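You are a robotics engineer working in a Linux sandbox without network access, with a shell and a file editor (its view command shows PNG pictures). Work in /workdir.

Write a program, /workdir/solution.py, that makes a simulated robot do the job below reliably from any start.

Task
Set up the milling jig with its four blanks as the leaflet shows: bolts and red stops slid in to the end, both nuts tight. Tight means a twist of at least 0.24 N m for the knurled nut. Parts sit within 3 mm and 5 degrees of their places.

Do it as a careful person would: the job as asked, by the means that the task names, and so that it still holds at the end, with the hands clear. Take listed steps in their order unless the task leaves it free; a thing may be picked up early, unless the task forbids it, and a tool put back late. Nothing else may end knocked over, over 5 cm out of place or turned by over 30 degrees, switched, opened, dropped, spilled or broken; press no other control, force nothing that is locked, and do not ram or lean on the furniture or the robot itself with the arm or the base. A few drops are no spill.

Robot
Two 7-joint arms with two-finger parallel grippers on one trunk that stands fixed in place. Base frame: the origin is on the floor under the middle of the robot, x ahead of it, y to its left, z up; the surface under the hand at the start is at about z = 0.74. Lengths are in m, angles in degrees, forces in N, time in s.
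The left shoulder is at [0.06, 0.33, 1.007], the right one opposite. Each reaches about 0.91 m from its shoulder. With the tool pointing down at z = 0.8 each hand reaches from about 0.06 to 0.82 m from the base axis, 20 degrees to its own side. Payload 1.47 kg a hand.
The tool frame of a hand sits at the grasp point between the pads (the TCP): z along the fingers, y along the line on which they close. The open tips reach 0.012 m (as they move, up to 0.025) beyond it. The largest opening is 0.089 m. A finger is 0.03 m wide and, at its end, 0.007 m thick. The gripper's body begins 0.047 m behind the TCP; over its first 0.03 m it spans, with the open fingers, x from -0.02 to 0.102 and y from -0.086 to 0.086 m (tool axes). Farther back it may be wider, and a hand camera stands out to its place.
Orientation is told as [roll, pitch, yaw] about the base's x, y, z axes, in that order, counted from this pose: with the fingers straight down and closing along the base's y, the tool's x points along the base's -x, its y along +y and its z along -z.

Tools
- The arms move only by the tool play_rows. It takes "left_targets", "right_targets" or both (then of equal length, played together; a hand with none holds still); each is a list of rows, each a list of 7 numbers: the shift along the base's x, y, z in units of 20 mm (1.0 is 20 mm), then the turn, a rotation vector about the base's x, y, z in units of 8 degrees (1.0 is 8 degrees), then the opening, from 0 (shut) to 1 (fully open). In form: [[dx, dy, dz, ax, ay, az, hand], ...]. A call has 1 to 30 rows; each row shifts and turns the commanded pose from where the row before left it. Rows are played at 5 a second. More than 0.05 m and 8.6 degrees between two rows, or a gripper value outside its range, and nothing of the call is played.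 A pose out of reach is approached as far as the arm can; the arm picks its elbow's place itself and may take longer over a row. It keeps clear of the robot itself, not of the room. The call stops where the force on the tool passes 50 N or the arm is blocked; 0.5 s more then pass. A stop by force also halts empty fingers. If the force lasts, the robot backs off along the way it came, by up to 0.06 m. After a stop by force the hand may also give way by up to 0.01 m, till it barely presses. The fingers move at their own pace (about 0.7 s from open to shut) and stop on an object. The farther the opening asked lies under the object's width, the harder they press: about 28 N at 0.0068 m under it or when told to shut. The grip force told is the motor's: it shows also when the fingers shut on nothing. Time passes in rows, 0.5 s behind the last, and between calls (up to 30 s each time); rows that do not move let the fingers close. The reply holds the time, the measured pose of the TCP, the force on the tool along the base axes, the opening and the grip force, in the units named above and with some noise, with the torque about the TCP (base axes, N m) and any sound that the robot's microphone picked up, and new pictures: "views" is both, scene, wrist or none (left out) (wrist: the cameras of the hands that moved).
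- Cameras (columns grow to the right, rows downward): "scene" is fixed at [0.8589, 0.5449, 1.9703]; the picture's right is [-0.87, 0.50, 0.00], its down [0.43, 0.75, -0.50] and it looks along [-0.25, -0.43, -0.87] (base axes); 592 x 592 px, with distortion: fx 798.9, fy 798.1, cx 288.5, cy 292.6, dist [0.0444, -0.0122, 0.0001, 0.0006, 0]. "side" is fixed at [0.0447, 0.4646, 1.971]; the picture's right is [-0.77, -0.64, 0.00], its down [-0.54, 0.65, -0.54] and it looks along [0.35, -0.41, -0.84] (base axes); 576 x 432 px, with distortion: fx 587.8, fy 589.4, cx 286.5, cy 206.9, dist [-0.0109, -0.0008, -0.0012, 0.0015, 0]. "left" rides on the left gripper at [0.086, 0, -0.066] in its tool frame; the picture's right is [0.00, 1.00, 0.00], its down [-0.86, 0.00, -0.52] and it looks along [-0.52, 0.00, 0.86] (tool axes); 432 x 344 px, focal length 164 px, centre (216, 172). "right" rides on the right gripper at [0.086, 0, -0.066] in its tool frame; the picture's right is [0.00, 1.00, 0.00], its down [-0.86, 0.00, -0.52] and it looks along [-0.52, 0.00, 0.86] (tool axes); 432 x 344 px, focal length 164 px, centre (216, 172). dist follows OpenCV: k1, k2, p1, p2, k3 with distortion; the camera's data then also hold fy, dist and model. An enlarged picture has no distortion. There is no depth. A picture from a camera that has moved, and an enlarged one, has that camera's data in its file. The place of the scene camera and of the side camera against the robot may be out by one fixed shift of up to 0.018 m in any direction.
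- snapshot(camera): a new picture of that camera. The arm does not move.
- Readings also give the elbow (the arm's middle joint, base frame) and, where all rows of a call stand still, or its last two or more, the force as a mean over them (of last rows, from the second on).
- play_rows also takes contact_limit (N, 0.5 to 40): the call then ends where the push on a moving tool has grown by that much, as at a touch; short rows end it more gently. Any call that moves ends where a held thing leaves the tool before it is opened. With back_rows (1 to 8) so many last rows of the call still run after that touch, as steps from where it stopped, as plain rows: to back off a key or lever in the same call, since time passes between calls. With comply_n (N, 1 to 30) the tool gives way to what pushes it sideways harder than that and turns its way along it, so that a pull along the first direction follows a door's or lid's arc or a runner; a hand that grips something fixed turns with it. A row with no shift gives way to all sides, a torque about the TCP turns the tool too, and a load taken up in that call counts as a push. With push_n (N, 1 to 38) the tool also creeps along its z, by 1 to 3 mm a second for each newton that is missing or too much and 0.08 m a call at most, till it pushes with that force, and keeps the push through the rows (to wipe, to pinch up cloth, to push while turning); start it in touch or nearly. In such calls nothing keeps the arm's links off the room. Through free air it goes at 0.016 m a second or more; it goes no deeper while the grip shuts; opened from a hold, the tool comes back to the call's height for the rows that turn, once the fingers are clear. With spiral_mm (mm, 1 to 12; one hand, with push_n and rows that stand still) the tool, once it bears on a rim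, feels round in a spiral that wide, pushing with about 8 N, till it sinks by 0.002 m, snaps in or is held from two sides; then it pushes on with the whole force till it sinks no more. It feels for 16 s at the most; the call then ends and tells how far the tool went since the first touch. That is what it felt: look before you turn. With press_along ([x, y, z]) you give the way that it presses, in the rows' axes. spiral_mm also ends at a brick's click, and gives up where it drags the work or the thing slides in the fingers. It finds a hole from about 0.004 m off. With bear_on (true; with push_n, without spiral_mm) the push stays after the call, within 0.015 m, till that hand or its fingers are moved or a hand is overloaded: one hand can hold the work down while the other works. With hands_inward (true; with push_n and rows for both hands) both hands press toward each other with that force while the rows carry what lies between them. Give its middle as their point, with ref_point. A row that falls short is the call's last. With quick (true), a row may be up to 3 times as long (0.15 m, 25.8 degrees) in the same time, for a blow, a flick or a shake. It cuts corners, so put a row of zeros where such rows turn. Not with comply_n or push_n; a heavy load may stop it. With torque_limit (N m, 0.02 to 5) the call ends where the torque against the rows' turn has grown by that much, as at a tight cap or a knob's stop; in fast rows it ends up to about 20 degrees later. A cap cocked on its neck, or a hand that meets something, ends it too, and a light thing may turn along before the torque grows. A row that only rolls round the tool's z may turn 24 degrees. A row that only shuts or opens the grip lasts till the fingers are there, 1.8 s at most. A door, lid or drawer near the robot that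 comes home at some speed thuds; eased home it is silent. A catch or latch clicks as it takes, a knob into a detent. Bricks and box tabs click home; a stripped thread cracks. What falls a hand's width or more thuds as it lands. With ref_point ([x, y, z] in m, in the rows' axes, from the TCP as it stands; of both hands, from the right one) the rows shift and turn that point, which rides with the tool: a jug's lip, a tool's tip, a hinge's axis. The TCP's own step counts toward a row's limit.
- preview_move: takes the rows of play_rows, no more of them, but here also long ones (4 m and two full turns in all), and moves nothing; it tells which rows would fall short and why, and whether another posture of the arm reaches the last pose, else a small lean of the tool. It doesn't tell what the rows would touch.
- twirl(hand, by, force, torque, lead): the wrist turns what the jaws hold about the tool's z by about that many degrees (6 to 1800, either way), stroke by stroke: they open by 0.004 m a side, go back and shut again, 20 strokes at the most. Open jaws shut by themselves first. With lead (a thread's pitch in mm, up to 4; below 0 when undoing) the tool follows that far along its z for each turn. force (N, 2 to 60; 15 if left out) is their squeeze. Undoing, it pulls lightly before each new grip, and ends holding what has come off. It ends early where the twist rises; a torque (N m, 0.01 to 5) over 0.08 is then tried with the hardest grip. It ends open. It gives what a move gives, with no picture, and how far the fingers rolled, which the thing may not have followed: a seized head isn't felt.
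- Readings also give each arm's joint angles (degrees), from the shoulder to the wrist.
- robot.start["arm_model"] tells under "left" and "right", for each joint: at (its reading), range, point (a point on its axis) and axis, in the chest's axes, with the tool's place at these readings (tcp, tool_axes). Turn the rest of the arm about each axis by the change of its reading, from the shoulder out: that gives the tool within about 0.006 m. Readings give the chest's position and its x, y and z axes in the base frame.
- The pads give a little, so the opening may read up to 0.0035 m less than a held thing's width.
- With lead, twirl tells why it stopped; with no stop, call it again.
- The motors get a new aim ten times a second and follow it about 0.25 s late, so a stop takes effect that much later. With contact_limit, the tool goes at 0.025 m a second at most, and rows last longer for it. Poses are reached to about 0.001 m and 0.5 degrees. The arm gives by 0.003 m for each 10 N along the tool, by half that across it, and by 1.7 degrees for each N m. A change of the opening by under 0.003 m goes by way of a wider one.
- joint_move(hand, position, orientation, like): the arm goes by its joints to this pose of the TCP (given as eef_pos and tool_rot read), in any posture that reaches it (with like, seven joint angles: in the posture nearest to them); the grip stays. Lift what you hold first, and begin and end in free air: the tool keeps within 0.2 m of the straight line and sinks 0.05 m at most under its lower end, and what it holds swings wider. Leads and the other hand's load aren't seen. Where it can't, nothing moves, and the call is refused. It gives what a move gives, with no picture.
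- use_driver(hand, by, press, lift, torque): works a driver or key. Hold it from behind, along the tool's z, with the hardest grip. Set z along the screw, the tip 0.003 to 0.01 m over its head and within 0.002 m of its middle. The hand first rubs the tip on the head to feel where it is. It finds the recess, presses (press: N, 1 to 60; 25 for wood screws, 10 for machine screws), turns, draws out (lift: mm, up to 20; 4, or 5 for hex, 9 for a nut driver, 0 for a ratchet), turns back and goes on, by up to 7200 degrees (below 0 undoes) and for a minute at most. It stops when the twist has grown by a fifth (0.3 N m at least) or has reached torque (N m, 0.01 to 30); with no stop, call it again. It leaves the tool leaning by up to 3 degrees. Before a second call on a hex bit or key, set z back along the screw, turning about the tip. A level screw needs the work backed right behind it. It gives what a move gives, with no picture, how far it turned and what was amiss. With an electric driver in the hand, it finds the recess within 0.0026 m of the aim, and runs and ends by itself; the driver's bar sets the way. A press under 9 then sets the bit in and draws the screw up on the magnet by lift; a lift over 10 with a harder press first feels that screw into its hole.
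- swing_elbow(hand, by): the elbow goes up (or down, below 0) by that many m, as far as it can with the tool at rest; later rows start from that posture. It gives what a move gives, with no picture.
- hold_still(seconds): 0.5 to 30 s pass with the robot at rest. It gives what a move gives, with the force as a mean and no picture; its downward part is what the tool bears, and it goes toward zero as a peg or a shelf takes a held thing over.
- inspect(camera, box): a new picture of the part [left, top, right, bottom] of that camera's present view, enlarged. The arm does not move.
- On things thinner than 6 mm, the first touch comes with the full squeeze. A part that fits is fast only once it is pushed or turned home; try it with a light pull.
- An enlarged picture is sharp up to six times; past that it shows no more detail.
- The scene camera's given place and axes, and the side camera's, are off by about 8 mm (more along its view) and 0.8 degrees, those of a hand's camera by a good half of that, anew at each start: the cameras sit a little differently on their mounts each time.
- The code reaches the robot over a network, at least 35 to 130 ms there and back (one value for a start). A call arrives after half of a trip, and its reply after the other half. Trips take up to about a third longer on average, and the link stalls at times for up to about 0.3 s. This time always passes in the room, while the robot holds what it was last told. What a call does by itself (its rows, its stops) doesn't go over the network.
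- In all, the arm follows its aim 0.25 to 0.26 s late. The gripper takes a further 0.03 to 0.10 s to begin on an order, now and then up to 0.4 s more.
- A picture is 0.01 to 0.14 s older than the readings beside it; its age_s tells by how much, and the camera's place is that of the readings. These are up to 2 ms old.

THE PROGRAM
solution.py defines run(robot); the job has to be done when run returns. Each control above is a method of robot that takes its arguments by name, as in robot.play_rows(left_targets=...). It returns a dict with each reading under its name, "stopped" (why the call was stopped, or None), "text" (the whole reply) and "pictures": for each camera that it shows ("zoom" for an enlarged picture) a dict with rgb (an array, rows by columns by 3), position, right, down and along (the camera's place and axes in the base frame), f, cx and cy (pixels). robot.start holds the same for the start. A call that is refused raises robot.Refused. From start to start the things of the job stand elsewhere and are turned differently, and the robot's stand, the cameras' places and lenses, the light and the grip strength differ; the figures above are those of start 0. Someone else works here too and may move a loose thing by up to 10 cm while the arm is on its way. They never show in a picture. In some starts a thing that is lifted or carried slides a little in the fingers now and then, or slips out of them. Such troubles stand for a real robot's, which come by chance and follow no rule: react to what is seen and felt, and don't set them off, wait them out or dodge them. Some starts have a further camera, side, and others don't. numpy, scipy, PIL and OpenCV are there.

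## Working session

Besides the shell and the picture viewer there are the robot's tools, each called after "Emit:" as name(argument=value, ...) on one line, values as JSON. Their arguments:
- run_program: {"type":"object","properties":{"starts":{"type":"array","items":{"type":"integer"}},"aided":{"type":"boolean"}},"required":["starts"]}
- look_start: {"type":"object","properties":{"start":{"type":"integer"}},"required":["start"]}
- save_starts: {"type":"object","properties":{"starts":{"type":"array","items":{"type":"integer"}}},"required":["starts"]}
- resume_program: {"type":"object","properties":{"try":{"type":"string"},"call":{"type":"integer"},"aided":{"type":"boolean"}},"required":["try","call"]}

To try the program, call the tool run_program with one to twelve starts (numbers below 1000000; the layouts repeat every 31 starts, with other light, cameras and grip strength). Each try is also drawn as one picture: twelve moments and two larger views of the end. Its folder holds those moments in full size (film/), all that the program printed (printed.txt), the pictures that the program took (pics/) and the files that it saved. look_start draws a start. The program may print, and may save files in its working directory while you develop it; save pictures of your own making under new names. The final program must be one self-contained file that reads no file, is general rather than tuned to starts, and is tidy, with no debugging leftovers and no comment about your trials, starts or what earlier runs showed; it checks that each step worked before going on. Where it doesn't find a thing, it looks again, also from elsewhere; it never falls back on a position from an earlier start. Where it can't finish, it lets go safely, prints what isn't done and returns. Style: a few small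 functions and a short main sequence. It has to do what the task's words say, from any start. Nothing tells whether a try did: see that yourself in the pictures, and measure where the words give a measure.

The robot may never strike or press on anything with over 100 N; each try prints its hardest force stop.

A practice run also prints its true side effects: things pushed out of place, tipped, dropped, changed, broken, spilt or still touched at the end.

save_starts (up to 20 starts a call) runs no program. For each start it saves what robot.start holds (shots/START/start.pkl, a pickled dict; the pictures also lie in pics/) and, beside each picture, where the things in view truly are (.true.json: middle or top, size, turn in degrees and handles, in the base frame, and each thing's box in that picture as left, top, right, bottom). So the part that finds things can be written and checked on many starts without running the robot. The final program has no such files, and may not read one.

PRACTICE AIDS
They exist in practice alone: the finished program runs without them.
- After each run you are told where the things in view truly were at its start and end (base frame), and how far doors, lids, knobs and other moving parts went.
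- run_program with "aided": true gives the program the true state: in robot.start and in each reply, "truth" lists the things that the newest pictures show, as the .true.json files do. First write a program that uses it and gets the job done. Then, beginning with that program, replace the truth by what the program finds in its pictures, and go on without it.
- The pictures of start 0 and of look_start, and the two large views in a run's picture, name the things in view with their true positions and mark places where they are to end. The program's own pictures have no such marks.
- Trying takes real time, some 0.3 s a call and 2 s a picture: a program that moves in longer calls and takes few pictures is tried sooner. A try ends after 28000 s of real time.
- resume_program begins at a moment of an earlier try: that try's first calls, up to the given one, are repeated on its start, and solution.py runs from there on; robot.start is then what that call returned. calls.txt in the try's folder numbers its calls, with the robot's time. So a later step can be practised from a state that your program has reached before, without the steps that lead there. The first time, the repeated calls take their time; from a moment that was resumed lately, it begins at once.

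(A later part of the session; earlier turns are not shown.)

```bash
cd /workdir && cat src/e_plan.py
```

```text
# ---------------------------------------------------------------- planning

GAP = 0.005         # air between each finger and a part before the grip
SHUT = -2 * GAP     # the width that stands for shut fingers
CRUISE = 0.145      # all but the leaflet is lower than this
HANG = 0.027        # of the empty fingers under the TCP
AMPLE = 0.007       # more room than this is no better
STYLES = sorted(product((0, 12, 24, 36), (0, -0.005, 0.005, -0.01, 0.01)),
                key=lambda style: style[0] / 12000 + abs(style[1]) / 5)       # lean, and shift along the pads
LEANS = -30, -21, -12, 0, 15, 30, 45, 60, 69                                  # of the hand at a toppled part
BITES = sorted((abs(shift) / 8 + (0.008 - depth) / 3, shift, depth)           # cost, that shift, and depth
               for shift, depth in product((0, -0.006, 0.006, -0.011, 0.011), (0.008, 0.005, 0.0025)))


@dataclass(eq=False)
class Seat(Thing):
    """A part where it is to end, and the pose at which the last, straight part of its way begins."""
    entry: np.ndarray

    @property
    def path(self):
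        shares = spaced(0, 1, 0.25) if apart(self.pose, self.entry) > 0.01 else [1]
        return [self.entry + share * (self.pose - self.entry) for share in shares]


@dataclass
class Plan:
    merit: float
    room: float
    arm: Arm
    part: Thing
    grasp: np.ndarray       # the tool in the part's frame
    width: float
    seat: Seat
    turn: float = 0.0       # of the part in its seat

    @property
    def tool(self):
        return self.part.pose @ self.grasp

    def hover(self, margin):
        """The tool drawn up till its fingertips are so far over the part."""
        return drawn_up(self.tool, self.part.skin[:, 2].max() - lowest(self.tool, self.width)[0] + margin)


def drawn_up(tool, rise):
    """The tool raised along its pads."""
    way = UP - tool[:3, 1] * tool[2, 1]
    return at(*way * rise / way[2]) @ tool


def seats(jig):
    """The seats in the order of the leaflet."""
    def slid(shape, x, y, half):
        return Seat(shape, jig @ at(x, y, APRON), jig @ at(MOUTH - half - 0.005, y, APRON))

    def lowered(shape, x, y, z, rim, yaw=0):
        return Seat(shape, jig @ at(x, y, z, yaw), jig @ at(x, y, rim + 0.004, yaw))

    return ([slid(BOLT, 0, y, 0.014) for y in SLOTS] + [slid(STOP, -0.0365, y, 0.0225) for y in SLOTS]
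            + [lowered(PIN, PIN_HOLE, 0, APRON, PLATE)]
            + [lowered(LINER, 0, y, APRON, PLATE) for y in BORES]
            + [lowered(BLANK, 0, y, APRON, 0.054) for y in BORES]
            + [lowered(CLAMP, 0, y, 0.082, 0.12, 90) for y in SLOTS]
            + [lowered(WASHER, 0, y, 0.096, 0.12) for y in SLOTS]
            + [lowered(NUT, 0, y, 0.104, 0.12) for y in SLOTS])


def grasps(shape, lean, shift):
    """For each turn of the hand about a part: the tool in the part's frame, and the part's width."""
    x, z = shape.grip
    height = max(z, 0.001 + 0.015 * np.sin(np.radians(lean)))
    if height + shift * np.tan(np.radians(lean)) > z + 0.0025:
        return {}
    turns = range(0, 360, 90 if len(shape.widths) > 1 else 10)
    widths = {turn: shape.widths[turn // 90 % len(shape.widths)] for turn in turns}
    return {turn: (at(x, 0, height, turn) @ tool_at(shift, 0, 0, 0, lean) @ at(z=-tip_depth(width)), width)
            for turn, width in widths.items()}


@cache
def hand_bounds(width):
    fingers = finger(width)
    low, high = (np.array([getattr(box, end) for box in fingers + HAND]) for end in ("low", "high"))
    high[:len(fingers), 1] += GAP
    return low.T[..., None], high.T[..., None]


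def lowest(tool, width):
    """The height of the lowest corner of each of the hand's boxes, the fingertips first."""
    low, high = (bounds[..., 0].T * tool[2, :3] for bounds in hand_bounds(width))
    return tool[2, 3] + np.minimum(low, high) @ [1, 0, 1] - abs(high[:, 1])


def clearance(tool, width, points):
    """How near the hand comes to those points that are not under its fingertips."""
    local = tool[:3, :3].T @ (points[points[:, 2] > lowest(tool, width)[0] - 0.001] - tool[:3, 3]).T
    local[1] = abs(local[1])
    local = local[:, None, (local[1] < 0.09) & (local[0] > -0.07) & (local[0] < 0.12)]
    low, high = hand_bounds(width)
    return np.maximum(low - local, local - high).max(0).min(initial=1.0)


def passes(tool, width, skin):
    """Whether the fingers get down to this pose, and up again, without touching a part."""
    rise = drawn_up(tool, 1)[:3, 3] - tool[:3, 3]
    swept = np.vstack([skin - by * rise for by in spaced(0, np.ptp(skin[:, 2]), 0.005)])
    return clearance(tool, width, swept) > 0.0012


def overhead(tool, hang):
    """The pose above this one in which all that hangs so far under the tool clears the parts."""
    return raised(tool, max(0, TABLE + CRUISE + hang - tool[2, 3]))


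def in_front(tool, jig):
    """This pose, drawn back from the leaflet."""
    return at(x=min(0, jig[0, 3] + 0.08 - tool[0, 3])) @ tool


def obstacles(bench, pose, *but, reach=0.06):
    points = np.vstack([thing.skin for thing in bench.things(*but)])
    return points[norm(points[:, :2] - pose[:2, 3], axis=1) < reach + 1.5 * (points[:, 2] - TABLE)]


def room(bench, arm, poses, grasp, width, points):
    """The least room of an arm that comes down to the first of a part's poses and goes through the rest."""
    tools = [pose @ grasp for pose in poses]
    above = overhead(tools[0], (tools[0] - poses[0])[2, 3])
    tools.append(in_front(above, bench.jig))
    if any(arm.slack(tool) < 0.006 for tool in (above, tools[0], *tools[-2:])):
        return -1.0
    return min(AMPLE, *(clearance(tool, width, points) for tool in tools)) - 0.0045 * arm.has_failed(tools[0])


def best_plan(bench, parts, seat=None, styles=STYLES, but=None):
    """The best way to take one of these parts, and to bring it to the seat if one is given."""
    shape, best, least_cost = parts[0].shape, Plan(-1, -1, *[None] * 6), 1
    points = {thing: obstacles(bench, thing.pose, thing, but) for thing in parts + [seat] if thing}
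    for lean, shift in styles:
        cost, options = lean / 12000 + abs(shift) / 5, grasps(shape, lean, shift)
        if AMPLE - cost <= best.room - least_cost:
            break
        for arm in bench.arms:
            def ways(thing, poses):
                rooms = {turn: room(bench, arm, poses, *option, points[thing]) for turn, option in options.items()}
                return [(turn, value, arm.winding(poses[0] @ options[turn][0]))
                        for turn, value in rooms.items() if value > -1]

            puts = ways(seat, seat.path) if seat else [(0, AMPLE, 180)]
            takes = [(part, *way) for part in parts if puts for way in ways(part, [part.pose])]
            waking = 0.0005 * (apart(arm.pose, arm.home) < 0.02)
            for (part, a, take, first), (b, put, last) in product(takes, puts):
                turning = abs(first - 180) + abs(last - 180) / 2 + abs(first - last)
                crossing = max(0, -arm.side * part.pose[1, 3] - 0.1)
                merit = min(take, put) - cost - turning / 500000 - crossing / 200 - waking
                if merit > best.merit and not (seat and shape.period and (b - a) % shape.period):
                    best, least_cost = Plan(merit, min(take, put), arm, part, *options[a], seat, b - a), cost
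    return best


def free_spots(bench, part, near):
    """Places on the table with room around them, the nearest first."""
    others = KDTree(np.vstack([thing.skin[:, :2] for thing in bench.things(part)]))
    spots = [at(*bench.jig[:2, 3] + place) for place in product(spaced(-0.29, -0.01, 0.04), spaced(-0.48, 0.48, 0.04))]
    return sorted((spot for spot in spots if others.query(spot[:2, 3])[0] > 0.07), key=lambda spot: apart(spot, near))


def plan_aside(bench, part, seat=None):
    """A way to set a part down on a free spot, from which it can then go to the seat if one is given."""
    if part.toppled:
        return None
    enough, best = min(0.005, best_plan(bench, [part]).room - 0.001), None
    for spot in free_spots(bench, part, at(0.45, (part.pose[1, 3] + (seat or part).pose[1, 3]) / 4))[:40]:
        for turn in range(0, part.shape.period or 1, 30):
            pose = spot @ at(z=TABLE, yaw=turn)
            if seat and best_plan(bench, [Thing(part.shape, pose)], seat, STYLES[:1], but=part).room < 0.002:
                continue
            plan = best_plan(bench, [part], Seat(part.shape, pose, raised(pose, 0.006)), but=part)
            best = plan if best is None or plan.merit > best.merit else best
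            if best.room >= enough:
                return best
    return best


def reaches(bench, arm, *tools):
    """Whether an arm would get down to each of these poses in turn, and up again."""
    ways = [(in_front(overhead(tool, HANG), bench.jig), overhead(tool, HANG)) for tool in tools]
    return arm.manages(*(pose for tool, (front, over) in zip(tools, ways) for pose in (front, over, tool, over, front)))


def placings(bench, plan, rest):
    """The plan with its part set down in this way, for each of the nearest free spots at which the hand has room."""
    def has_room(pose):
        return room(bench, plan.arm, [pose], plan.grasp, plan.width, points) > 0.004

    points = np.vstack([thing.skin for thing in bench.things(plan.part)])
    spots = free_spots(bench, plan.part, at(0.45, plan.part.pose[1, 3] * 0.8))[:60:3]
    poses = (spot @ at(yaw=turn) @ rest for spot, turn in product(spots, sorted(range(-180, 180, 45), key=abs)))
    if lowest(rest @ plan.grasp, plan.width).min() > TABLE - 0.002:
        for pose in islice(filter(has_room, poses), 24):
            yield replace(plan, seat=Seat(plan.part.shape, pose, raised(pose, 0.006)))


def plan_release(bench):
    """A way to set the load down on a free spot: upright, or else as it hangs."""
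    arm, shape = bench.arm, bench.arm.load.shape
    plan = Plan(0, 0, arm, Thing(shape, arm.pose @ arm.load.pose), inv(arm.load.pose), arm.width, None)
    for turned in (at(yaw=angles(plan.part.pose)[0]), plan.part.pose):
        for placing in placings(bench, plan, shape.resting(turned)):
            if reaches(bench, arm, placing.seat.pose @ plan.grasp):
                return placing
    raise Trouble(f"there is no free spot for the {shape.name}")


def pinches(part):
    """Lines along which the fingers can close on a toppled part, the best first: point, direction and width."""
    shape, up = part.shape, part.pose[2, :3]
    x, z = shape.grip
    lines = [line for solid in shape.solids for line in solid.pinches(up)] + [((x, 0, z), UP, shape.height)]
    lines.sort(key=lambda line: norm(np.array([x, 0, z + 0.008]) - line[0]) + abs(up @ line[1]) / 30)
    return [(apply(part.pose, point if way is not UP else [x, 0, width / 2]), part.pose[:3, :3] @ way, width)
            for point, way, width in lines if abs(up @ way) < 0.6 and width + 2 * GAP < FULL_OPENING]


def turns_to_rest(part, frame, rising):
    """Turns about the y of this frame after which a part can be set down: nearer to upright, or else as it lies."""
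    x, y, z = part.pose[:3, 2] @ frame[:3, :3]
    shape, lean = part.shape, np.degrees(np.arctan2(x, z))
    if abs(y) > 0.7:
        return [] if rising else [0]
    if not rising:
        return [min((side * tilt(rest.pose) - lean for rest in shape.rests for side in (1, -1)), key=abs)]
    goal = 90 if abs(lean) > 125 else shape.settles if abs(lean) > 60 else 0
    return {goal - lean, -goal - lean}


def lying_grasps(part, point, way, rising):
    """Poses of the fingertips that pinch a toppled part along this line, each with how the part is to rest."""
    for x, y, z in (way, -way):
        yaw = np.degrees(np.arctan2(-x, y))
        frame = at(*point, yaw, roll=np.degrees(np.arcsin(z)))
        for turn in turns_to_rest(part, frame, rising):
            rest = part.shape.resting(at(yaw=yaw, pitch=turn) @ inv(frame) @ part.pose)
            yield from ((frame @ tool_at(0, 0, 0, 0, lean), rest) for lean in LEANS)


def best_bite(bench, arm, part, tips, width, rest, points):
    """The best plan to take a part with the fingertips at or a little beside this pose."""
    best = Plan(-1, -1, *[None] * 6)
    for cost, shift, depth in BITES:
        tool = tips @ at(shift, 0, depth - tip_depth(width))
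        grasp = inv(part.pose) @ tool
        cost += max(tilt(tool @ DOWN), tilt(rest @ grasp @ DOWN)) / 30000 + abs(arm.winding(tool) - 180) / 100000
        if AMPLE - cost <= best.merit or arm.slack(tool) < 0:
            break
        if (min(*lowest(tool, width), *lowest(rest @ grasp, width)) > TABLE + 0.0008
                and all(passes(pose @ grasp, width + 0.004, apply(pose, part.shape.skin))
                        for pose in (part.pose, rest))):
            space = room(bench, arm, [part.pose], grasp, width, points)
            best = max(best, Plan(space - cost, space, arm, part, grasp, width, None), key=lambda plan: plan.merit)
    return best


def lying_plans(bench, part, pinch, rising, least, suits=None):
    """Ways with this much room to pinch a toppled part and to set it down, turned toward upright or as it suits."""
    (point, way, width), points = pinch, obstacles(bench, part.pose, part, reach=0.3)
    plans = [(best_bite(bench, arm, part, tips, width, rest, points), rest)
             for (tips, rest), arm in product(lying_grasps(part, point, way, rising), bench.arms)]
    for plan, rest in sorted(plans, key=lambda pair: -pair[0].merit)[:6]:
        if plan.room > least and reaches(bench, plan.arm, plan.tool):
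            for placing in placings(bench, plan, rest):
                pose = placing.seat.pose
                if (rising or suits(pose)) and reaches(bench, plan.arm, plan.tool, pose @ plan.grasp):
                    yield placing


def plan_righting(bench, part, least):
    """A way to stand a toppled part up, or else to lay it where that can be done; None if there is none."""
    def suits(pose):
        laid = Thing(part.shape, pose)
        return next(patience, 0) and any(any(lying_plans(without, laid, pinch, True, 0.003))
                                         for pinch in pinches(laid)[:2])

    without = bench.imagined(other for other in bench.loose if other is not part)
    lines, patience = pinches(part), iter(range(100, 0, -1))
    for first, rising in product(range(0, len(lines), 4), (True, False)):
        for pinch in lines[first:first + 4]:
            for plan in lying_plans(bench, part, pinch, rising, least, suits):
                return plan


def plan_clearing(bench, part):
    """A way to set aside a standing part that keeps the hands from a toppled one."""
    standing = [other for other in bench.loose if not other.toppled]
    plan = standing and plan_righting(bench.imagined(set(bench.loose) - set(standing)), part, 0.003)
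    if plan:
        aside = plan_aside(bench, min(standing, key=lambda other: clearance(plan.tool, plan.width, other.skin)))
        return aside if aside and aside.room > -0.003 else None


def plan_recovery(bench, part):
    return plan_righting(bench, part, 0.003) or plan_clearing(bench, part) or plan_righting(bench, part, -0.002)


def strokes(bench, part):
    """Level shifts along which a part could slide, first those that end in the open and near a free spot."""
    def is_open(stroke):
        return not any((other.hides(skin, skin + stroke, -0.001) & ~other.hides(skin, skin + 0.001 * UP, 0)).any()
                       for other in others)

    def cost(stroke):
        end = (part.middle + stroke)[:2]
        return 0.3 * norm(end - [0.45, 0.8 * end[1]]) - min(0.07, outlines.query(end)[0])

    skin, others = part.skin + 0.002 * UP, bench.things(part)
    outlines = KDTree(np.vstack([other.skin[:, :2] for other in others]))
    shifts = (length * at(yaw=turn)[:3, 0] for length, turn in product((0.1, 0.06, 0.03), range(0, 360, 15)))
    return sorted((shift for shift in shifts if bench.is_over_table(part.middle + 2 * shift) and is_open(shift)),
                  key=cost)


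def shove_starts(part, stroke, leans):
    """Poses of the shut fingers just behind a part, the lowest and most upright first."""
    skin, frame = part.skin, at(*part.middle, np.degrees(np.arctan2(stroke[1], stroke[0])))
    heights = spaced(skin[:, 2].min() + 0.003, skin[:, 2].max() - 0.004, 0.01)
    sidesteps = np.ptp(skin @ frame[:3, 1]) * np.array([0, -0.3, 0.3])
    turns = sorted(range(0, 360, 30), key=lambda turn: turn % 90)
    for z, lean, sidestep, turn in product(heights, leans, sidesteps, turns):
        tips = frame @ tool_at(0, sidestep, 0, turn, lean) @ at(z=-tip_depth(0))
        tips = raised(tips, z - lowest(tips, 0)[0])
        tools = (at(*-back * frame[:3, 0]) @ tips for back in spaced(0.015, 0.08, 0.002))
        yield from islice((tool for tool in tools if passes(tool, SHUT, skin)), 1, 2)


def plan_shove(bench, part):
    """A way to push a part that no hand can pinch: the plan for the shut fingers and their stroke, or None."""
    points = obstacles(bench, part.pose, part, reach=0.3)
    for leans, stroke in product(((0, 15, 30), (45, 60)), strokes(bench, part)[:24]):
        path = [at(*share * stroke) @ part.pose for share in spaced(0, 1, 0.2)]
        for tool, arm in product(shove_starts(part, stroke, leans), bench.arms):
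            grasp = inv(part.pose) @ tool
            if (room(bench, arm, path, grasp, SHUT, points) > 0.0012 and passes(tool, SHUT, points)
                    and reaches(bench, arm, tool, path[-1] @ grasp)):
                return Plan(0, 0, arm, part, grasp, 0, None), stroke


def must_go_first(bench, seat, part):
    """A loose part that stands in the way to a seat, or that can't be taken once the seat is filled."""
    way = KDTree(Thing(seat.shape, seat.entry).skin)
    now, later = bench.imagined([]), bench.imagined([], [seat])
    for other in bench.loose:
        high = other.skin[other.skin[:, 2] > seat.entry[2, 3] + 0.001]
        if other is part or other.toppled or apart(other.pose, seat.pose) > 0.16:
            continue
        if len(high) and way.query(high)[0].min() < 0.015:
            return other
        left = best_plan(later, [other]).room
        if left < 0.003 and left < best_plan(now, [other]).room - 0.001:
            return other


def detours(bench, parts, seat, styles):
    """Moves that may make more room, each with the room that it has and makes."""
    easiest = best_plan(bench, parts)
    if easiest.arm:
        yield plan_aside(bench, easiest.part, seat), AMPLE
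    for other in bench.loose:
        if other not in parts and any(apart(other.pose, thing.pose) < 0.13 for thing in parts + [seat]):
            rest = bench.imagined(part for part in bench.loose if part is not other)
            made = max(best_plan(rest, parts, seat, styles).room,
                       best_plan(rest, parts).room if easiest.room < 0.003 else -1)
            if made > easiest.room + 0.001 or easiest.room >= 0.003:
                yield plan_aside(bench, other), made


def next_plan(bench, seat):
    """The next move toward filling a seat: straight there, or first onto a free spot."""
    parts = [part for part in bench.loose if part.shape is seat.shape and not part.toppled]
    if not parts:
        raise Trouble(f"no {seat.shape.name} stands ready")
    styles = STYLES[:1] if seat.shape is NUT else STYLES
    plan = best_plan(bench, parts, seat, styles)
    first = must_go_first(bench, seat, plan.part)
    if first:
        plan = plan_aside(bench, first, seat if first in parts else None) or plan
    elif plan.room < 0.003:
        best = plan.room + 0.001
        for detour, made in detours(bench, parts, seat, styles):
            if detour and min(detour.room, made) > best:
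                plan, best = detour, min(detour.room, made) + 0.001
            if best > 0.004:
                break
    if plan.room < -0.003:
        raise Trouble(f"no hand gets at a {seat.shape.name}")
    return plan
```

```bash
cd /workdir && cat src/f_act.py
```

```text
# ---------------------------------------------------------------- handling

TORQUES = np.linspace(0.335, 0.265, 8)      # N m, for a nut; less each time, as a weak grip slips
PITCH = 1.5         # mm, of its thread
THREAD = 0.008      # a nut stands this far over its seat where its thread begins


def clear_over(arm, pose):
    """The pose above this one in which the fingers and their load clear the parts."""
    return overhead(pose, max(HANG, -(arm.load.skin @ pose[2, :3]).min() if arm.load else 0))


def travel(bench, goal):
    """Go up, over and down to a pose, passing in front of the leaflet."""
    arm = bench.arm
    up, over = clear_over(arm, arm.pose), clear_over(arm, goal)
    stops = [arm.pose]
    for pose in (up, in_front(up, bench.jig), in_front(over, bench.jig), over):
        if norm(pose - stops[-1]) > 0.004:
            stops.append(pose)
    if len(stops) > 1:
        arm.move(*stops[1:])
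    arm.reach(over)
    arm.reach(goal)


def call_on(bench, arm):
    """Send the other arm home, and give this one a good posture."""
    if bench.arm is not arm:
        send_home(bench)
        bench.arm = arm
    if abs(arm.read("joint angles")[2]) > 50:
        level = tool_at(*in_front(arm.pose, bench.jig)[:3, 3], angles(arm.pose @ DOWN)[0])
        arm.move(overhead(arm.pose, 0.1), overhead(level, 0.1))
        if arm.pose[2, 3] > TABLE + CRUISE + 0.09:
            arm.straighten_elbow()


def send_home(bench):
    travel(bench, bench.arm.home)
    call_on(bench, bench.arm)


def look_from(bench, spot, winding):
    """Bring a hand over a spot of the table, or as near to it as it gets."""
    arm = bench.arm if bench.arm.side * spot[1, 3] > -0.1 else bench.arms[bench.arm.side > 0]
    pose = in_front(tool_at(max(0.34, spot[0, 3]), spot[1, 3], 0.93, arm.bearing(spot) + winding), bench.jig)
    while arm.slack(pose) < 0.015:
        pose = at(*(np.array([0.45, 0.3 * arm.side]) - pose[:2, 3]) * 0.05) @ pose
    call_on(bench, arm)
    travel(bench, pose)


def look_closely(bench, point, radius, windings):
    """Enlarged pictures of a point from these sides."""
    views = []
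    for winding in sorted(windings, key=lambda winding: abs(winding - bench.arm.winding(bench.arm.pose))):
        look_from(bench, at(*point), winding)
        views.append(bench.arm.look_at(point, radius))
    return views


def examine(bench, thing, gone=()):
    """Look closely at a sighted part, and note it; the answer is whether it is there."""
    views = look_closely(bench, thing.middle, max(0.06, 0.85 * thing.shape.height), (100, 260))
    score, thing = recognise(views, thing, bench.things(*gone))
    return score > 0.4 and bench.note(thing, gone)


def rummage(bench, point):
    """Look near a point for missing parts that lie or lean on other things, and confirm them from new sides."""
    views = look_closely(bench, point, 0.085, (100, 180, 260))
    for shape in filter(bench.missing, PARTS):
        known = bench.things()
        part = Thing(shape, locate_anyhow(views, shape, point, known))
        log("   rummage", shape.name, point, part.middle, round(tilt(part.pose)), [quality([v], shape, part.pose, known) for v in views])  # DBG
        if bench.could_hold(part) and worst_quality(views, part, known) > 0.3:
            more = look_closely(bench, part.middle, 0.07, (140, 220))
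            part.pose = refine(views + more, shape, part.pose, np.eye(6), known)
            log("   rummage again", part.middle, round(tilt(part.pose)), [quality([v], shape, part.pose, known) for v in views + more])  # DBG
            for view in views + more: dump("rummage_" + shape.name, view, (shape, part.pose, known))  # DBG
            if worst_quality(more, part, known) > {BOLT: 0.36, LINER: 0.6}.get(shape, 0.45):
                log("   found", shape.name, "astray")  # DBG
                bench.loose.append(part)


def scan(bench):
    """Look from where the hand is for parts that are missing, or no longer where they were."""
    def wanted(shape):
        return bench.missing(shape) or any(part.shape is shape for part in gone)

    view = bench.arm.look()
    gone = [part for part in bench.loose if bench.has_gone(part, view)]
    log2("   gone", [(part.shape.name, part.pose[:2, 3]) for part in gone])  # DBG
    for shape in filter(wanted, PARTS):
        hints, tried = [hint for rest in shape.rests for hint in sightings([view], rest, bench.things(*gone))], []
        for _, thing in sorted(hints, key=lambda hint: -hint[0]):
            fresh = bench.is_free(thing, gone) and all(norm(thing.middle - other) > 0.03 for other in tried)
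            if fresh and wanted(shape) and len(tried) < 3:
                tried.append(thing.middle)
                examine(bench, thing, gone)


def measure(bench, part, flips=(0,)):
    """Look closely at a part that rests on something; the answer is its pose, or None."""
    view = bench.arm.look_at(part.middle, max(0.04, 0.7 * part.shape.height))
    others = bench.things(part)
    turns = [a + b for a in flips for b in range(-12, 13, 4)] if len(part.turns(6)) > 1 else [0]
    pose, score = locate([view], part.shape, part.pose, 0.01 if tilt(part.pose) > 20 else 0.006, turns, others)
    log("   measure", part.shape.name, (pose - part.pose)[:3, 3] * 1000, angles(inv(part.pose) @ pose)[0], score)  # DBG
    dump("measure_" + part.shape.name, view, (part.shape, pose, others))  # DBG
    return pose if score > 0.35 else None


def approach(bench, plan):
    """Bring the open fingers over a part, and make sure that it and its neighbours are as planned."""
    arm, part, before = plan.arm, plan.part, plan.part.pose
    call_on(bench, arm)
    arm.asked = plan.width + 2 * GAP - max(0, 0.003 - plan.room)
    travel(bench, clear_over(arm, plan.tool))
    scan(bench)
    if norm(part.pose - before) > 0.004:
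        raise Trouble(f"a {part.shape.name} has been moved")
    call_on(bench, arm)
    travel(bench, clear_over(arm, plan.tool))
    if room(bench, arm, [before], plan.grasp, plan.width, obstacles(bench, before, part)) < plan.room - 0.003:
        raise Trouble(f"something new stands beside a {part.shape.name}")
    arm.move(plan.hover(0.02))
    pose = measure(bench, part, (0, 180) if part.shape is STOP else (0,))
    if pose is None:
        bench.loose.remove(part)
        raise Trouble(f"a {part.shape.name} is no longer where it was")
    part.pose = pose
    space = room(bench, arm, [pose], plan.grasp, plan.width, obstacles(bench, pose, part))
    if norm(twist_between(before, pose)[3:]) > 0.5 or space < min(0.002, plan.room - 0.002):
        raise Trouble(f"the way to a {part.shape.name} is not as planned")


def grasp_part(plan):
    """Come down around a part and shut the fingers on it; a washer is so low that they go down to the table."""
    arm, part, name, tool = plan.arm, plan.part, plan.part.shape.name, plan.tool
    arm.reach(plan.hover(0.004))
    goal = raised(tool, -0.006 if part.shape is WASHER else 0)
    for _ in range(3):
        if arm.feel(arm.way_to(goal), 3) or norm(arm.way_to(goal)) < 0.002:
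            break
    if arm.way_to(tool)[2] < -0.003:
        raise arm.failure(tool, f"met something on the way to a {name}")
    arm.grip(0)
    if abs(arm.opening - plan.width + 0.001) > 0.0035:
        raise arm.failure(tool, f"missed a {name}")
    held = inv(arm.pose) @ part.pose
    arm.load, arm.width = Thing(part.shape, at(y=-(held @ plan.grasp)[1, 3]) @ held), plan.width


def take(bench, plan):
    approach(bench, plan)
    grasp_part(plan)
    bench.loose.remove(plan.part)


def check_load(arm, view):
    """Measure how the load sits in the fingers: as it was taken, slid along them, or also tilted."""
    shape, tool = arm.load.shape, arm.pose
    x, y, z = tool[:3, :3].T
    expected, pads, none = tool @ arm.load.pose, tool @ at(z=tip_depth(arm.width) - 0.008), np.zeros(3)
    spun = [expected @ at(yaw=turn) for turn in (range(-24, 25, 12) if shape is BOLT else [0])]
    slid = [pose @ at(z=-by) for pose in spun for by in ((0, 0.024, 0.048) if shape is BOLT else [0])]
    tilted = [pads @ at(pitch=angle) @ inv(pads) @ pose for pose in slid for angle in range(-24, 25, 4)]
    twists = [np.r_[x, none], np.r_[y, none]] + [np.r_[none, expected[:3, 2]]] * (shape is BOLT)
    fits = []
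    for doubt, guesses, axes, span, more in ((0, spun, [x, y], 0.002, []),
                                             (0.05, slid, [x, UP], 0.014, [np.r_[UP, none]]),
                                             (0.12, tilted, [x, z], 0.014, [np.r_[z, none], np.r_[none, y]])):
        for guess in search([view], shape, guesses, axes, span, 0.001):
            pose = refine([view], shape, guess, np.array(twists + more))
            sideways = abs(x @ (pose @ inv(expected) @ pads - pads)[:3, 3])
            fits.append((quality([view], shape, pose) - doubt - 0.1 * ramp(sideways, 0.001, 0.003), pose))
            log2("      fit", doubt, (inv(tool) @ (pose - expected))[:3, 3] * 1000, angles(inv(expected) @ pose), fits[-1][0])  # DBG
    score, pose = max(fits, key=lambda fit: fit[0])
    log("   hold", shape.name, (inv(tool) @ (pose - expected))[:3, 3] * 1000, angles(inv(expected) @ pose), [max(f[0] for f in part) for part in np.array_split(np.array(fits, object), [min(3, len(spun)), 2 * min(3, len(spun))])])  # DBG
    dump("hold_" + shape.name, view, (shape, pose), (shape, expected))  # DBG
    if score < 0.2:
        raise Trouble(f"a {shape.name} isn't seen in the fingers")
    arm.load.pose = inv(tool) @ pose


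def sight(bench, seat):
    """Measure the load and its seat in one picture; the answer is how far the seat lies from where it was thought."""
    arm = bench.arm
    load = Thing(arm.load.shape, arm.pose @ arm.load.pose)
    view = arm.look_at((load.middle + seat.entry[:3, 3]) / 2 - 0.01 * UP, 0.07)
    check_load(arm, view)
    load.pose = arm.pose @ arm.load.pose
    others = bench.things()[1:] + [load]
    jig = refine([view], JIG_TOP, bench.jig, SHIFT_AND_TURN, others, reaches=(7, 4, 3, 2))
    shift = jig @ inv(bench.jig) if quality([view], JIG_TOP, jig, others) > 0.5 else np.eye(4)
    log("   jig", (shift @ seat.entry - seat.entry)[:3, 3] * 1000, angles(shift)[0], quality([view], JIG_TOP, jig, others))  # DBG
    items = [(load.shape, load.pose), (JIG_TOP, jig, others)]  # DBG
    if seat.shape in (CLAMP, WASHER, NUT):
        end = shift @ raised(seat.entry, -0.004)
        pose, score = locate([view], BOLT_END, end, 0.003, others=[load], step=0.0005)
        log("   bolt end", (pose - end)[:3, 3] * 1000, score)  # DBG
        items.append((BOLT_END, pose, [load]))  # DBG
        if score > 0.3:
            shift = pose @ inv(end) @ shift
    dump("sight_" + seat.shape.name, view, *items)  # DBG
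    return shift


def slide_in(arm, entry, end):
    """Set the load on the apron and push it along the slot.

    Where it meets the mouth, try beside that, unless it may have been shoved along the fingers.
    """
    arm.move(raised(entry, 0.006))
    if not arm.feel(-0.014 * UP, 2.5):
        return False
    log("   apron", arm.way_to(entry) * -1000)  # DBG
    along = (end - entry)[:3, 3] / apart(entry, end)
    across, press = np.cross(UP, along), -0.0012 * UP
    for sidestep in arm.side * np.array([0.0004, 0.0009, 0, 0.0013, -0.0006]):    # the shoulder joint lags a little
        arm.regrip(press + across * (arm.way_to(end) @ across + sidestep))
        touched = arm.feel(along * (arm.way_to(end) @ along + 0.006), 7)
        log("   slid to", (arm.pose - end)[:3, 3] * 1000)  # DBG
        if touched and apart(arm.pose, end) < 0.004:
            return True
        shoved = apart(arm.pose, entry) > 0.008
        arm.feel(along * (arm.way_to(entry) @ along) - press, 20)
        if shoved:
            break
    if apart(arm.pose, entry) > 0.004:
        arm.load = None
        raise Trouble("a part is stuck in its slot")
    return False


def lower_in(arm, entry, end):
    """Lower the load into its hole, or over its bolt; where it stays on the rim, aim anew and then feel round."""
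    for attempt in range(4):
        if attempt == 0:
            arm.move(entry)
        elif attempt == 2:
            arm.move(at(*(end - arm.pose)[:2, 3] * 0.6) @ entry)
        elif attempt == 3:
            arm.play([arm.row()] * 2, push_n=12, spiral_mm=3, press_along=[0, 0, -1])
            log("   SPIRAL to", (arm.pose - end)[:3, 3] * 1000)  # DBG
        arm.feel(UP * (arm.way_to(end)[2] - 0.006), 12)
        log("   lowered to", (arm.pose - end)[:3, 3] * 1000)  # DBG
        if arm.way_to(end)[2] > -0.002:
            if apart(arm.pose, end) < 0.0035:
                return True
            break
    arm.feel(UP * arm.way_to(entry)[2], 20)
    return False


def twirl(arm, by, torque):
    """Turn a nut on its bolt, and the open hand back; the answer is whether the twist rose to this torque."""
    start, arm.load = arm.aim, None
    stopped = arm.call("twirl", hand=arm.name, by=by, force=15, torque=float(torque), lead=PITCH if by > 0 else -PITCH)
    if arm.opening < arm.width - 0.003:
        raise Trouble("a nut is not on its bolt")
    arm.grip(arm.width + 3 * GAP)
    arm.move(start)
    return "torque asked for" in (stopped or "")


def start_nut(arm, entry, end):
    """Set the nut on its bolt and turn it; a light pull tells whether the thread has taken."""
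    nut = arm.load
    if not lower_in(arm, entry, raised(end, THREAD)):
        return False
    twirl(arm, 400, TORQUES[0])
    arm.load = nut
    arm.grip(0)
    return arm.feel(0.02 * UP, 5)


def let_go(bench):
    arm = bench.arm
    arm.load = None
    arm.grip(arm.width + 2 * GAP)
    arm.move(clear_over(arm, raised(arm.pose, 0.03)))


def mount(bench, plan):
    """Bring the load into its seat."""
    arm, seat, turn = plan.arm, plan.seat, at(yaw=plan.turn)
    fit = {BOLT: slide_in, STOP: slide_in, NUT: start_nut}.get(seat.shape, lower_in)
    for _ in range(3):
        back = at(x=-0.025 if seat.shape is CLAMP else 0)
        travel(bench, raised(seat.entry @ turn @ inv(arm.load.pose) @ back, 0.065 if seat.shape is BOLT else 0.03))
        shift = sight(bench, seat)
        moved = arm.load.pose @ plan.grasp
        if norm(moved[:3, 3]) > 0.009 or tilt(plan.grasp @ arm.load.pose) > 4:
            raise Trouble(f"a {seat.shape.name} has slid in the fingers")
        if fit(arm, *(shift @ pose @ turn @ inv(arm.load.pose) for pose in (seat.entry, seat.pose))):
            bench.mounted.append(seat)
            return let_go(bench)
    raise Trouble(f"a {seat.shape.name} doesn't go into its place")


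def set_down(bench, plan):
    """Set the load down on a free spot."""
    arm, part = plan.arm, Thing(plan.seat.shape, plan.seat.pose @ at(yaw=plan.turn))
    travel(bench, raised(part.pose @ inv(arm.load.pose), 0.035))
    check_load(arm, arm.look_at(apply(arm.pose, arm.load.middle), 0.06))
    end = part.pose @ inv(arm.load.pose)
    arm.move(raised(end, 0.008))
    arm.feel(arm.way_to(raised(end, -0.008)), 4)
    log("   set down", (arm.pose - end)[:3, 3] * 1000)  # DBG
    if arm.way_to(end)[2] < -0.006:
        bench.furniture.append(part)
        raise Trouble(f"something lies where a {part.shape.name} was to be set down")
    let_go(bench)
    if not examine(bench, part):
        raise Trouble(f"a {part.shape.name} isn't where it was set down")


def reach_for(bench, arm, tool, opening):
    """Bring a hand with this opening to just over a pose."""
    call_on(bench, arm)
    arm.asked = opening
    travel(bench, raised(tool, 0.025))


def stop_near(bench, seat):
    return min((other for other in bench.mounted if other.shape is STOP), key=lambda stop: apart(stop.pose, seat.pose))


def push_home(bench, stop):
    """Push a stop, and the bolt before it, to the end of their slot with the shut fingers."""
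    plan, stroke = best_plan(bench, [Thing(STOP, stop.pose @ at(-0.033))], but=stop), 0.025 * stop.pose[:3, 0]
    if plan.room < 0:
        raise Trouble("no hand gets at a stop")
    arm, start = plan.arm, at(*-stroke) @ plan.tool
    reach_for(bench, arm, start, 0)
    pushed = not arm.feel(arm.way_to(start), 3) and not arm.feel(arm.way_to(plan.tool), 8) and arm.feel(stroke, 8)
    log("   pushed", (arm.pose - plan.tool)[:3, 3] * 1000)  # DBG
    back = at(*-0.4 * stroke) @ arm.pose
    arm.move(back, clear_over(arm, back))
    if not pushed:
        raise Trouble("a stop isn't where it was put")


def shove(bench, plan, stroke):
    """Push a part gently along; it is then to be looked for again."""
    arm = plan.arm
    reach_for(bench, arm, plan.hover(-0.02), 0)
    bench.loose.remove(plan.part)
    if not arm.feel(arm.way_to(plan.tool), 3):
        arm.feel(stroke, 5)
        arm.feel(0.005 * arm.way_to(plan.tool) / max(0.005, apart(arm.pose, plan.tool)), 5)
    arm.move(clear_over(arm, arm.pose))
    raise arm.failure(plan.tool, f"could only push a {plan.part.shape.name}")


def at_nut(bench, nut, ahead):
    """Bring open fingers around a nut, so far toward the end of the slot; the answer is their arm."""
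    plan = best_plan(bench, [Thing(NUT, nut.pose @ at(ahead))], styles=STYLES[:1], but=nut)
    if plan.room < 0:
        raise Trouble("no hand gets at a nut")
    plan.arm.width = plan.width
    reach_for(bench, plan.arm, plan.tool, plan.width + 2 * GAP)
    plan.arm.move(plan.tool)
    return plan.arm


def tighten(bench, nut, ahead):
    """Run a nut down till it is tight, and try the torque once more."""
    arm, tight = at_nut(bench, nut, ahead), 0
    for torque in TORQUES:
        tight += twirl(arm, 120 if tight else 1800, torque)
        if tight == 2:
            return let_go(bench)
    raise Trouble("a nut doesn't get tight")


def secure(bench, nut):
    """Tighten a nut; where its bolt has crept along the slot meanwhile and shoved the stop, undo it and begin anew."""
    stop = stop_near(bench, nut)
    for attempt in range(5):
        if attempt:
            twirl(at_nut(bench, nut, 0), -120, 2 * TORQUES[0])
            let_go(bench)
        push_home(bench, stop)
        tighten(bench, nut, 0.0012 + 0.0004 * attempt)
        push_home(bench, stop)
        if sits_right(bench, stop, 0.0016 + 0.0002 * attempt):
            return
    raise Trouble("a stop doesn't stay at the end of its slot")


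def misfit(seat, pose, allowed):
    """How far a part is from its seat, as a share of what is allowed."""
    turn = abs(angles(inv(seat.pose) @ pose)[0]) if seat.shape is CLAMP else 0
    play = 0.002 if seat.shape in (CLAMP, WASHER) else 0       # they go along with the loose bolt
    return max(apart(seat.pose, pose) / (allowed + play), turn / 5)


def sits_right(bench, seat, allowed=0.003):
    """Look whether a part sits right, from further sides if the first leaves a doubt."""
    arm, misfits = bench.arm, []
    for winding in (None, 240, 120):
        if winding:
            travel(bench, clear_over(arm, tool_at(*seat.pose[:3, 3], winding + arm.bearing(seat.pose))))
        pose = measure(bench, seat)
        if pose is not None:
            misfits.append(misfit(seat, pose, allowed))
            if misfits[-1] < 0.75:
                return True
    return bool(misfits) and np.mean(misfits) < 1
```

```bash
cd /workdir && cat src/g_main.py dev/logs.py
```

```text
# ---------------------------------------------------------------- the job

def sweep(arm, x):
    """Wide pictures of an arm's half of the table, looking outward and then inward."""
    views = []
    for yaw, ahead, ys in ((90, 0.61, (0.05, 0.28, 0.5)), (270, 0.45, (0.5, 0.28, 0.05))):
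        for y in ys:
            arm.move(tool_at(ahead + x, arm.side * y, 1.0, arm.side * yaw))
            views.append(arm.look())
    return views


def close_ups(arm, jig):
    """Pictures of the jig from three sides."""
    views, point = [], apply(jig, [-0.01, 0.08 * arm.side, PLATE])
    for yaw, lean in ((270, 0), (180, 15), (90, 0)):
        arm.move(aimed(point, arm.side * yaw, lean, 0.215))
        views.append(arm.look_at(point, 0.095))
    return views


def get_bearings(bench, arm, earlier):
    """Find the jig and calibrate an arm's camera on it; the answer is the earlier pictures and the new ones."""
    wide, jig, bench.arm = [], bench.jig, arm
    for x in (0, -0.08, 0.05):
        wide += sweep(arm, x)
        arm.mount, arm.unbias = np.eye(4), at(*-np.mean([view.bias for view in wide], axis=0))
        if bench.jig is None:
            jig = find_jig(wide)
        if jig is not None:
            close = close_ups(arm, jig)
            arm.move(raised(arm.pose, 0.06))
            jig = calibrate(bench.arms, earlier + wide + close, jig)
            KEEP[arm.name], KEEP["cal" + arm.name] = wide, close  # DBG
            log("calibrated", arm.name, arm.mount[:3, 3] * 1000, angles(arm.mount), jig[:2, 3] * 1000, angles(jig)[0], [quality([view], JIG_TOP, jig) for view in close])  # DBG
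            if worst_quality(close, Thing(JIG_TOP, jig), []) > 0.55:
                bench.jig = jig
                return earlier + wide + close
    raise Trouble(f"the {arm.name} camera doesn't find the jig")


def survey(bench):
    """Find the jig and all that stands around it."""
    left, right = bench.arms
    right.move(right.home)
    views = get_bearings(bench, left, [])
    left.move(left.home)
    views = [view for view in get_bearings(bench, right, views) if view.wide]
    pickle.dump(({k: [vdict(v) for v in vs] for k, vs in KEEP.items()}, bench.jig), open("views.pkl", "wb"))  # DBG
    bench.furniture = find_furniture(views, bench.jig)
    seen = [sighting for shape in PARTS for sighting in sightings(views, shape.rests[0], bench.things())]
    for _, thing in sorted(seen, key=lambda sighting: -sighting[0]):
        bench.note(thing)
    log("missing", [(s.name, bench.missing(s)) for s in PARTS if bench.missing(s)])  # DBG


def look_around(bench):
    """Look from one place after another, the nearest first, till no part is missing."""
    here = bench.arm.pose
    spots = [bench.jig @ at(x, y) for x, y in product((-0.22, -0.07, 0.08), spaced(-0.5, 0.5, 0.17))]
    scan(bench)
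    for spot in sorted(spots, key=lambda spot: apart(spot, here)):
        if not bench.complete and bench.searches < 3:
            look_from(bench, spot, 240 if bench.searches % 2 else 120)
            scan(bench)
    for point in bench.nooks(here)[:12]:
        if not bench.complete and bench.searches < 2:
            rummage(bench, point)
    bench.searches = 0 if bench.complete else bench.searches + 1
    log("missing", [(s.name, bench.missing(s)) for s in PARTS if bench.missing(s)])  # DBG


def free_hand(bench):
    """Set down what the hand holds, and lift it clear."""
    arm = bench.arm
    if arm.load:
        set_down(bench, plan_release(bench))
    elif arm.asked == 0:
        arm.grip(min(FULL_OPENING, arm.opening + 2 * GAP))
    arm.move(overhead(arm.pose, 0.06))


def righting(bench):
    """A plan for a toppled part, if there is one; it is made with both arms at home."""
    for part in bench.loose:
        if part.toppled:
            send_home(bench)
            plan = plan_recovery(bench, part)
            if plan:
                return plan
            push = plan_shove(bench, part)
            if push:
                log("PLAN shove", part.shape.name, push[0].arm.name, push[1], angles(push[0].tool @ DOWN), lowest(push[0].tool, 0)[0])  # DBG
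                shove(bench, *push)


def fill(bench, seat):
    """Bring a part into its seat, setting aside what is in the way."""
    for _ in range(8):
        if seat in bench.mounted:
            break
        save_state(bench)  # DBG
        plan = righting(bench) or next_plan(bench, seat)
        log("PLAN", describe(plan), "" if plan.seat is seat else "ASIDE")  # DBG
        if plan.seat is seat and seat.shape is CLAMP:
            push_home(bench, stop_near(bench, seat))
        take(bench, plan)
        (mount if plan.seat is seat else set_down)(bench, plan)
    else:
        raise Trouble(f"there is no room for a {seat.shape.name}")
    if seat.shape is NUT:
        secure(bench, seat)
    if not sits_right(bench, seat):
        if seat.shape not in (BOLT, STOP, NUT):     # it lifts off, so it is taken again like a loose part
            bench.mounted.remove(seat)
            bench.loose.append(Thing(seat.shape, seat.pose))
        raise Trouble(f"a {seat.shape.name} doesn't sit right")


def persist(bench, step, *arguments):
    """Do a step; after a trouble, free the hand, look around and try again."""
    for attempt in range(18):
        try:
            if attempt:
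                free_hand(bench)
                look_around(bench)
            return step(bench, *arguments)
        except Trouble as trouble:
            print(f"Trouble: {trouble}")
            log("TROUBLE", trouble)  # DBG
            last = trouble
            if str(trouble).count("slipped"): dump("slip", bench.arm.look())  # DBG
            KEEP["no"] = KEEP.get("no", 0) + 1 if str(trouble).startswith("no ") and attempt else 0  # DBG
            if KEEP["no"] > 3: break  # DBG
    raise last


def park(bench):
    """Leave both hands empty and at home."""
    try:
        free_hand(bench)
        send_home(bench)
    except Trouble as trouble:
        print(f"The {bench.arm.name} hand is not at home: {trouble}")


def run(robot):
    bench = Bench(robot)
    try:
        survey(bench)
        for seat in seats(bench.jig):
            persist(bench, fill, seat)
        print("The jig is set up.")
    except Trouble as trouble:
        left = [seat.shape.name for seat in seats(np.eye(4))[len(bench.mounted):]]
        print(f"Not done, as {trouble}. Still to be mounted: {', '.join(left) or 'nothing'}.")
    if bench.jig is not None:
        park(bench)


# ---- dev only
import pickle, time, os
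np.set_printoptions(precision=4, suppress=True, linewidth=200)
LOG = []; T0 = time.time()
CLOCK = [0.0, 0]
def _fmt(a):
    if isinstance(a, (float, np.floating)): return "%.4g" % a
    if isinstance(a, (list, tuple)): return "[" + " ".join(_fmt(x) for x in a) + "]"
    return str(a)
def log2(*a):
    s = "%5.0f %4.0f %4.0f " % (CLOCK[0], time.time() - T0, time.process_time()) + " ".join(_fmt(x) for x in a)
    LOG.append(s)
    if os.environ.get("VERB"): print(s)
    else:
        with open("log.txt", "a") as f: f.write(s + "\n")
def log(*a):
    log2(*a)
    if not os.environ.get("VERB") and os.environ.get("SHOW"): print(LOG[-1])
def log_call(arm, control, options):
    r = arm.reply; CLOCK[0] = r["clock"]
    o = {k: (len(v) if k.endswith("targets") else v) for k, v in options.items() if k not in ("position", "orientation", "like")}
    p = arm.pose
    log2("      .", control, o, (p[:3, 3] * 1000).round(1), angles(p @ DOWN).round(1), "F", arm.read("ft_force"), "M", arm.read("moment"), "o", arm.opening, "j", arm.read("joint angles").round().astype(int), (r["stopped"] or "").replace("the twist at the wrist rose to the torque asked for", "TIGHT").replace("the force on the tool changed by as much as was asked; the commanded pose now lies on the row's line, as far along as the tool got", "TOUCH"))
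    extra = [l for l in r["text"].split("\n") if not l.startswith(("left_", "right_", "clock", "chest", "left joints allow", "right joints allow", "stopped in")) and l.strip()]
    extra = [l for l in extra if not l.startswith(("stopped: the twist",))]
    if extra: log2("        |", " | ".join(extra)[:500])
def draw(v, items, scale=2):
    im = cv2.resize((255 * (v.rgb[..., ::-1] / 255.) ** .7).astype(np.uint8), None, fx=scale, fy=scale, interpolation=cv2.INTER_CUBIC)
    for k, it in enumerate(items):
        for p in v.edges(*it)[1]:
            x, y = ((p + .5) * scale).astype(int); im[y, x] = ((0, 255, 0), (255, 0, 255), (0, 255, 255))[k % 3]
    return im
def vdict(v):
    return dict(arm=v.arm.name, rgb=v.rgb, f=v.f, centre=v.centre, told=v.told, opening=2 * v.fingers[0].low[1], mount=v.arm.mount, frame=v.arm.unbias, wood=v.arm.wood)
def dump(tag, v, *items):
    CLOCK[1] += 1
    name = "d%03d_%s" % (CLOCK[1], tag)
    pass
    pickle.dump((vdict(v), [(i[0].name if i[0] not in (JIG_TOP, BOLT_END) else "jig_top" if i[0] is JIG_TOP else "bolt_end", i[1], [(o.shape.name, o.pose) for o in (i[2] if len(i) > 2 else [])]) for i in items]), open(name + ".pkl", "wb"))
    log2("      pic", name)
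KEEP = {}
RESUME = LIMIT = None
def describe(p):
    T = p.part.pose @ p.grasp; G = p.seat.pose @ at(yaw=p.turn) @ p.grasp
    return '%-6s %-5s room %4.1f from %s yaw %4.0f lean %2.0f w %.0f shift %.0f psi %3.0f -> %s yaw %4.0f psi %3.0f' % (p.part.shape.name, p.arm.name, p.room * 1000, p.part.pose[:2, 3].round(3), angles(T @ DOWN)[0], tilt(T @ DOWN), p.width * 1000, 1000 * norm((p.grasp @ at(z=tip_depth(p.width)))[:2, 3] - [p.part.shape.grip[0], 0]), p.arm.winding(T), p.seat.pose[:2, 3].round(3), angles(G @ DOWN)[0], p.arm.winding(G))
def save_state(b):
    t = max(a.reply["clock"] for a in b.arms)
    L = lambda X: [(k.shape.name, k.pose) for k in X]
    pickle.dump((b.jig, L(b.furniture), L(b.loose), L(b.mounted), [(a.mount, a.unbias, a.wood, a.asked, -a.unbias[:3, 3]) for a in b.arms]), open("state_%07.1f.pkl" % t, "wb"))
def load_state(b):
    if RESUME is None or b.arms[0].reply["clock"] < 1: return False
    b.jig, F, L, M, A = pickle.loads(RESUME)
    b.furniture, b.loose, b.mounted = ([Thing(globals()[n.upper()], p) for n, p in X] for X in (F, L, M))
    for a, x in zip(b.arms, A): a.mount, a.unbias, a.wood, a.asked, _ = x
    b.arm = max(b.arms, key=lambda a: apart(a.pose, a.home))
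    return True
_survey, _seats, SKIP = survey, seats, [0]
def survey(bench):
    if load_state(bench): SKIP[0] = len(bench.mounted)
    else: _survey(bench)
def seats(jig):
    return _seats(jig)[SKIP[0]:LIMIT]
```

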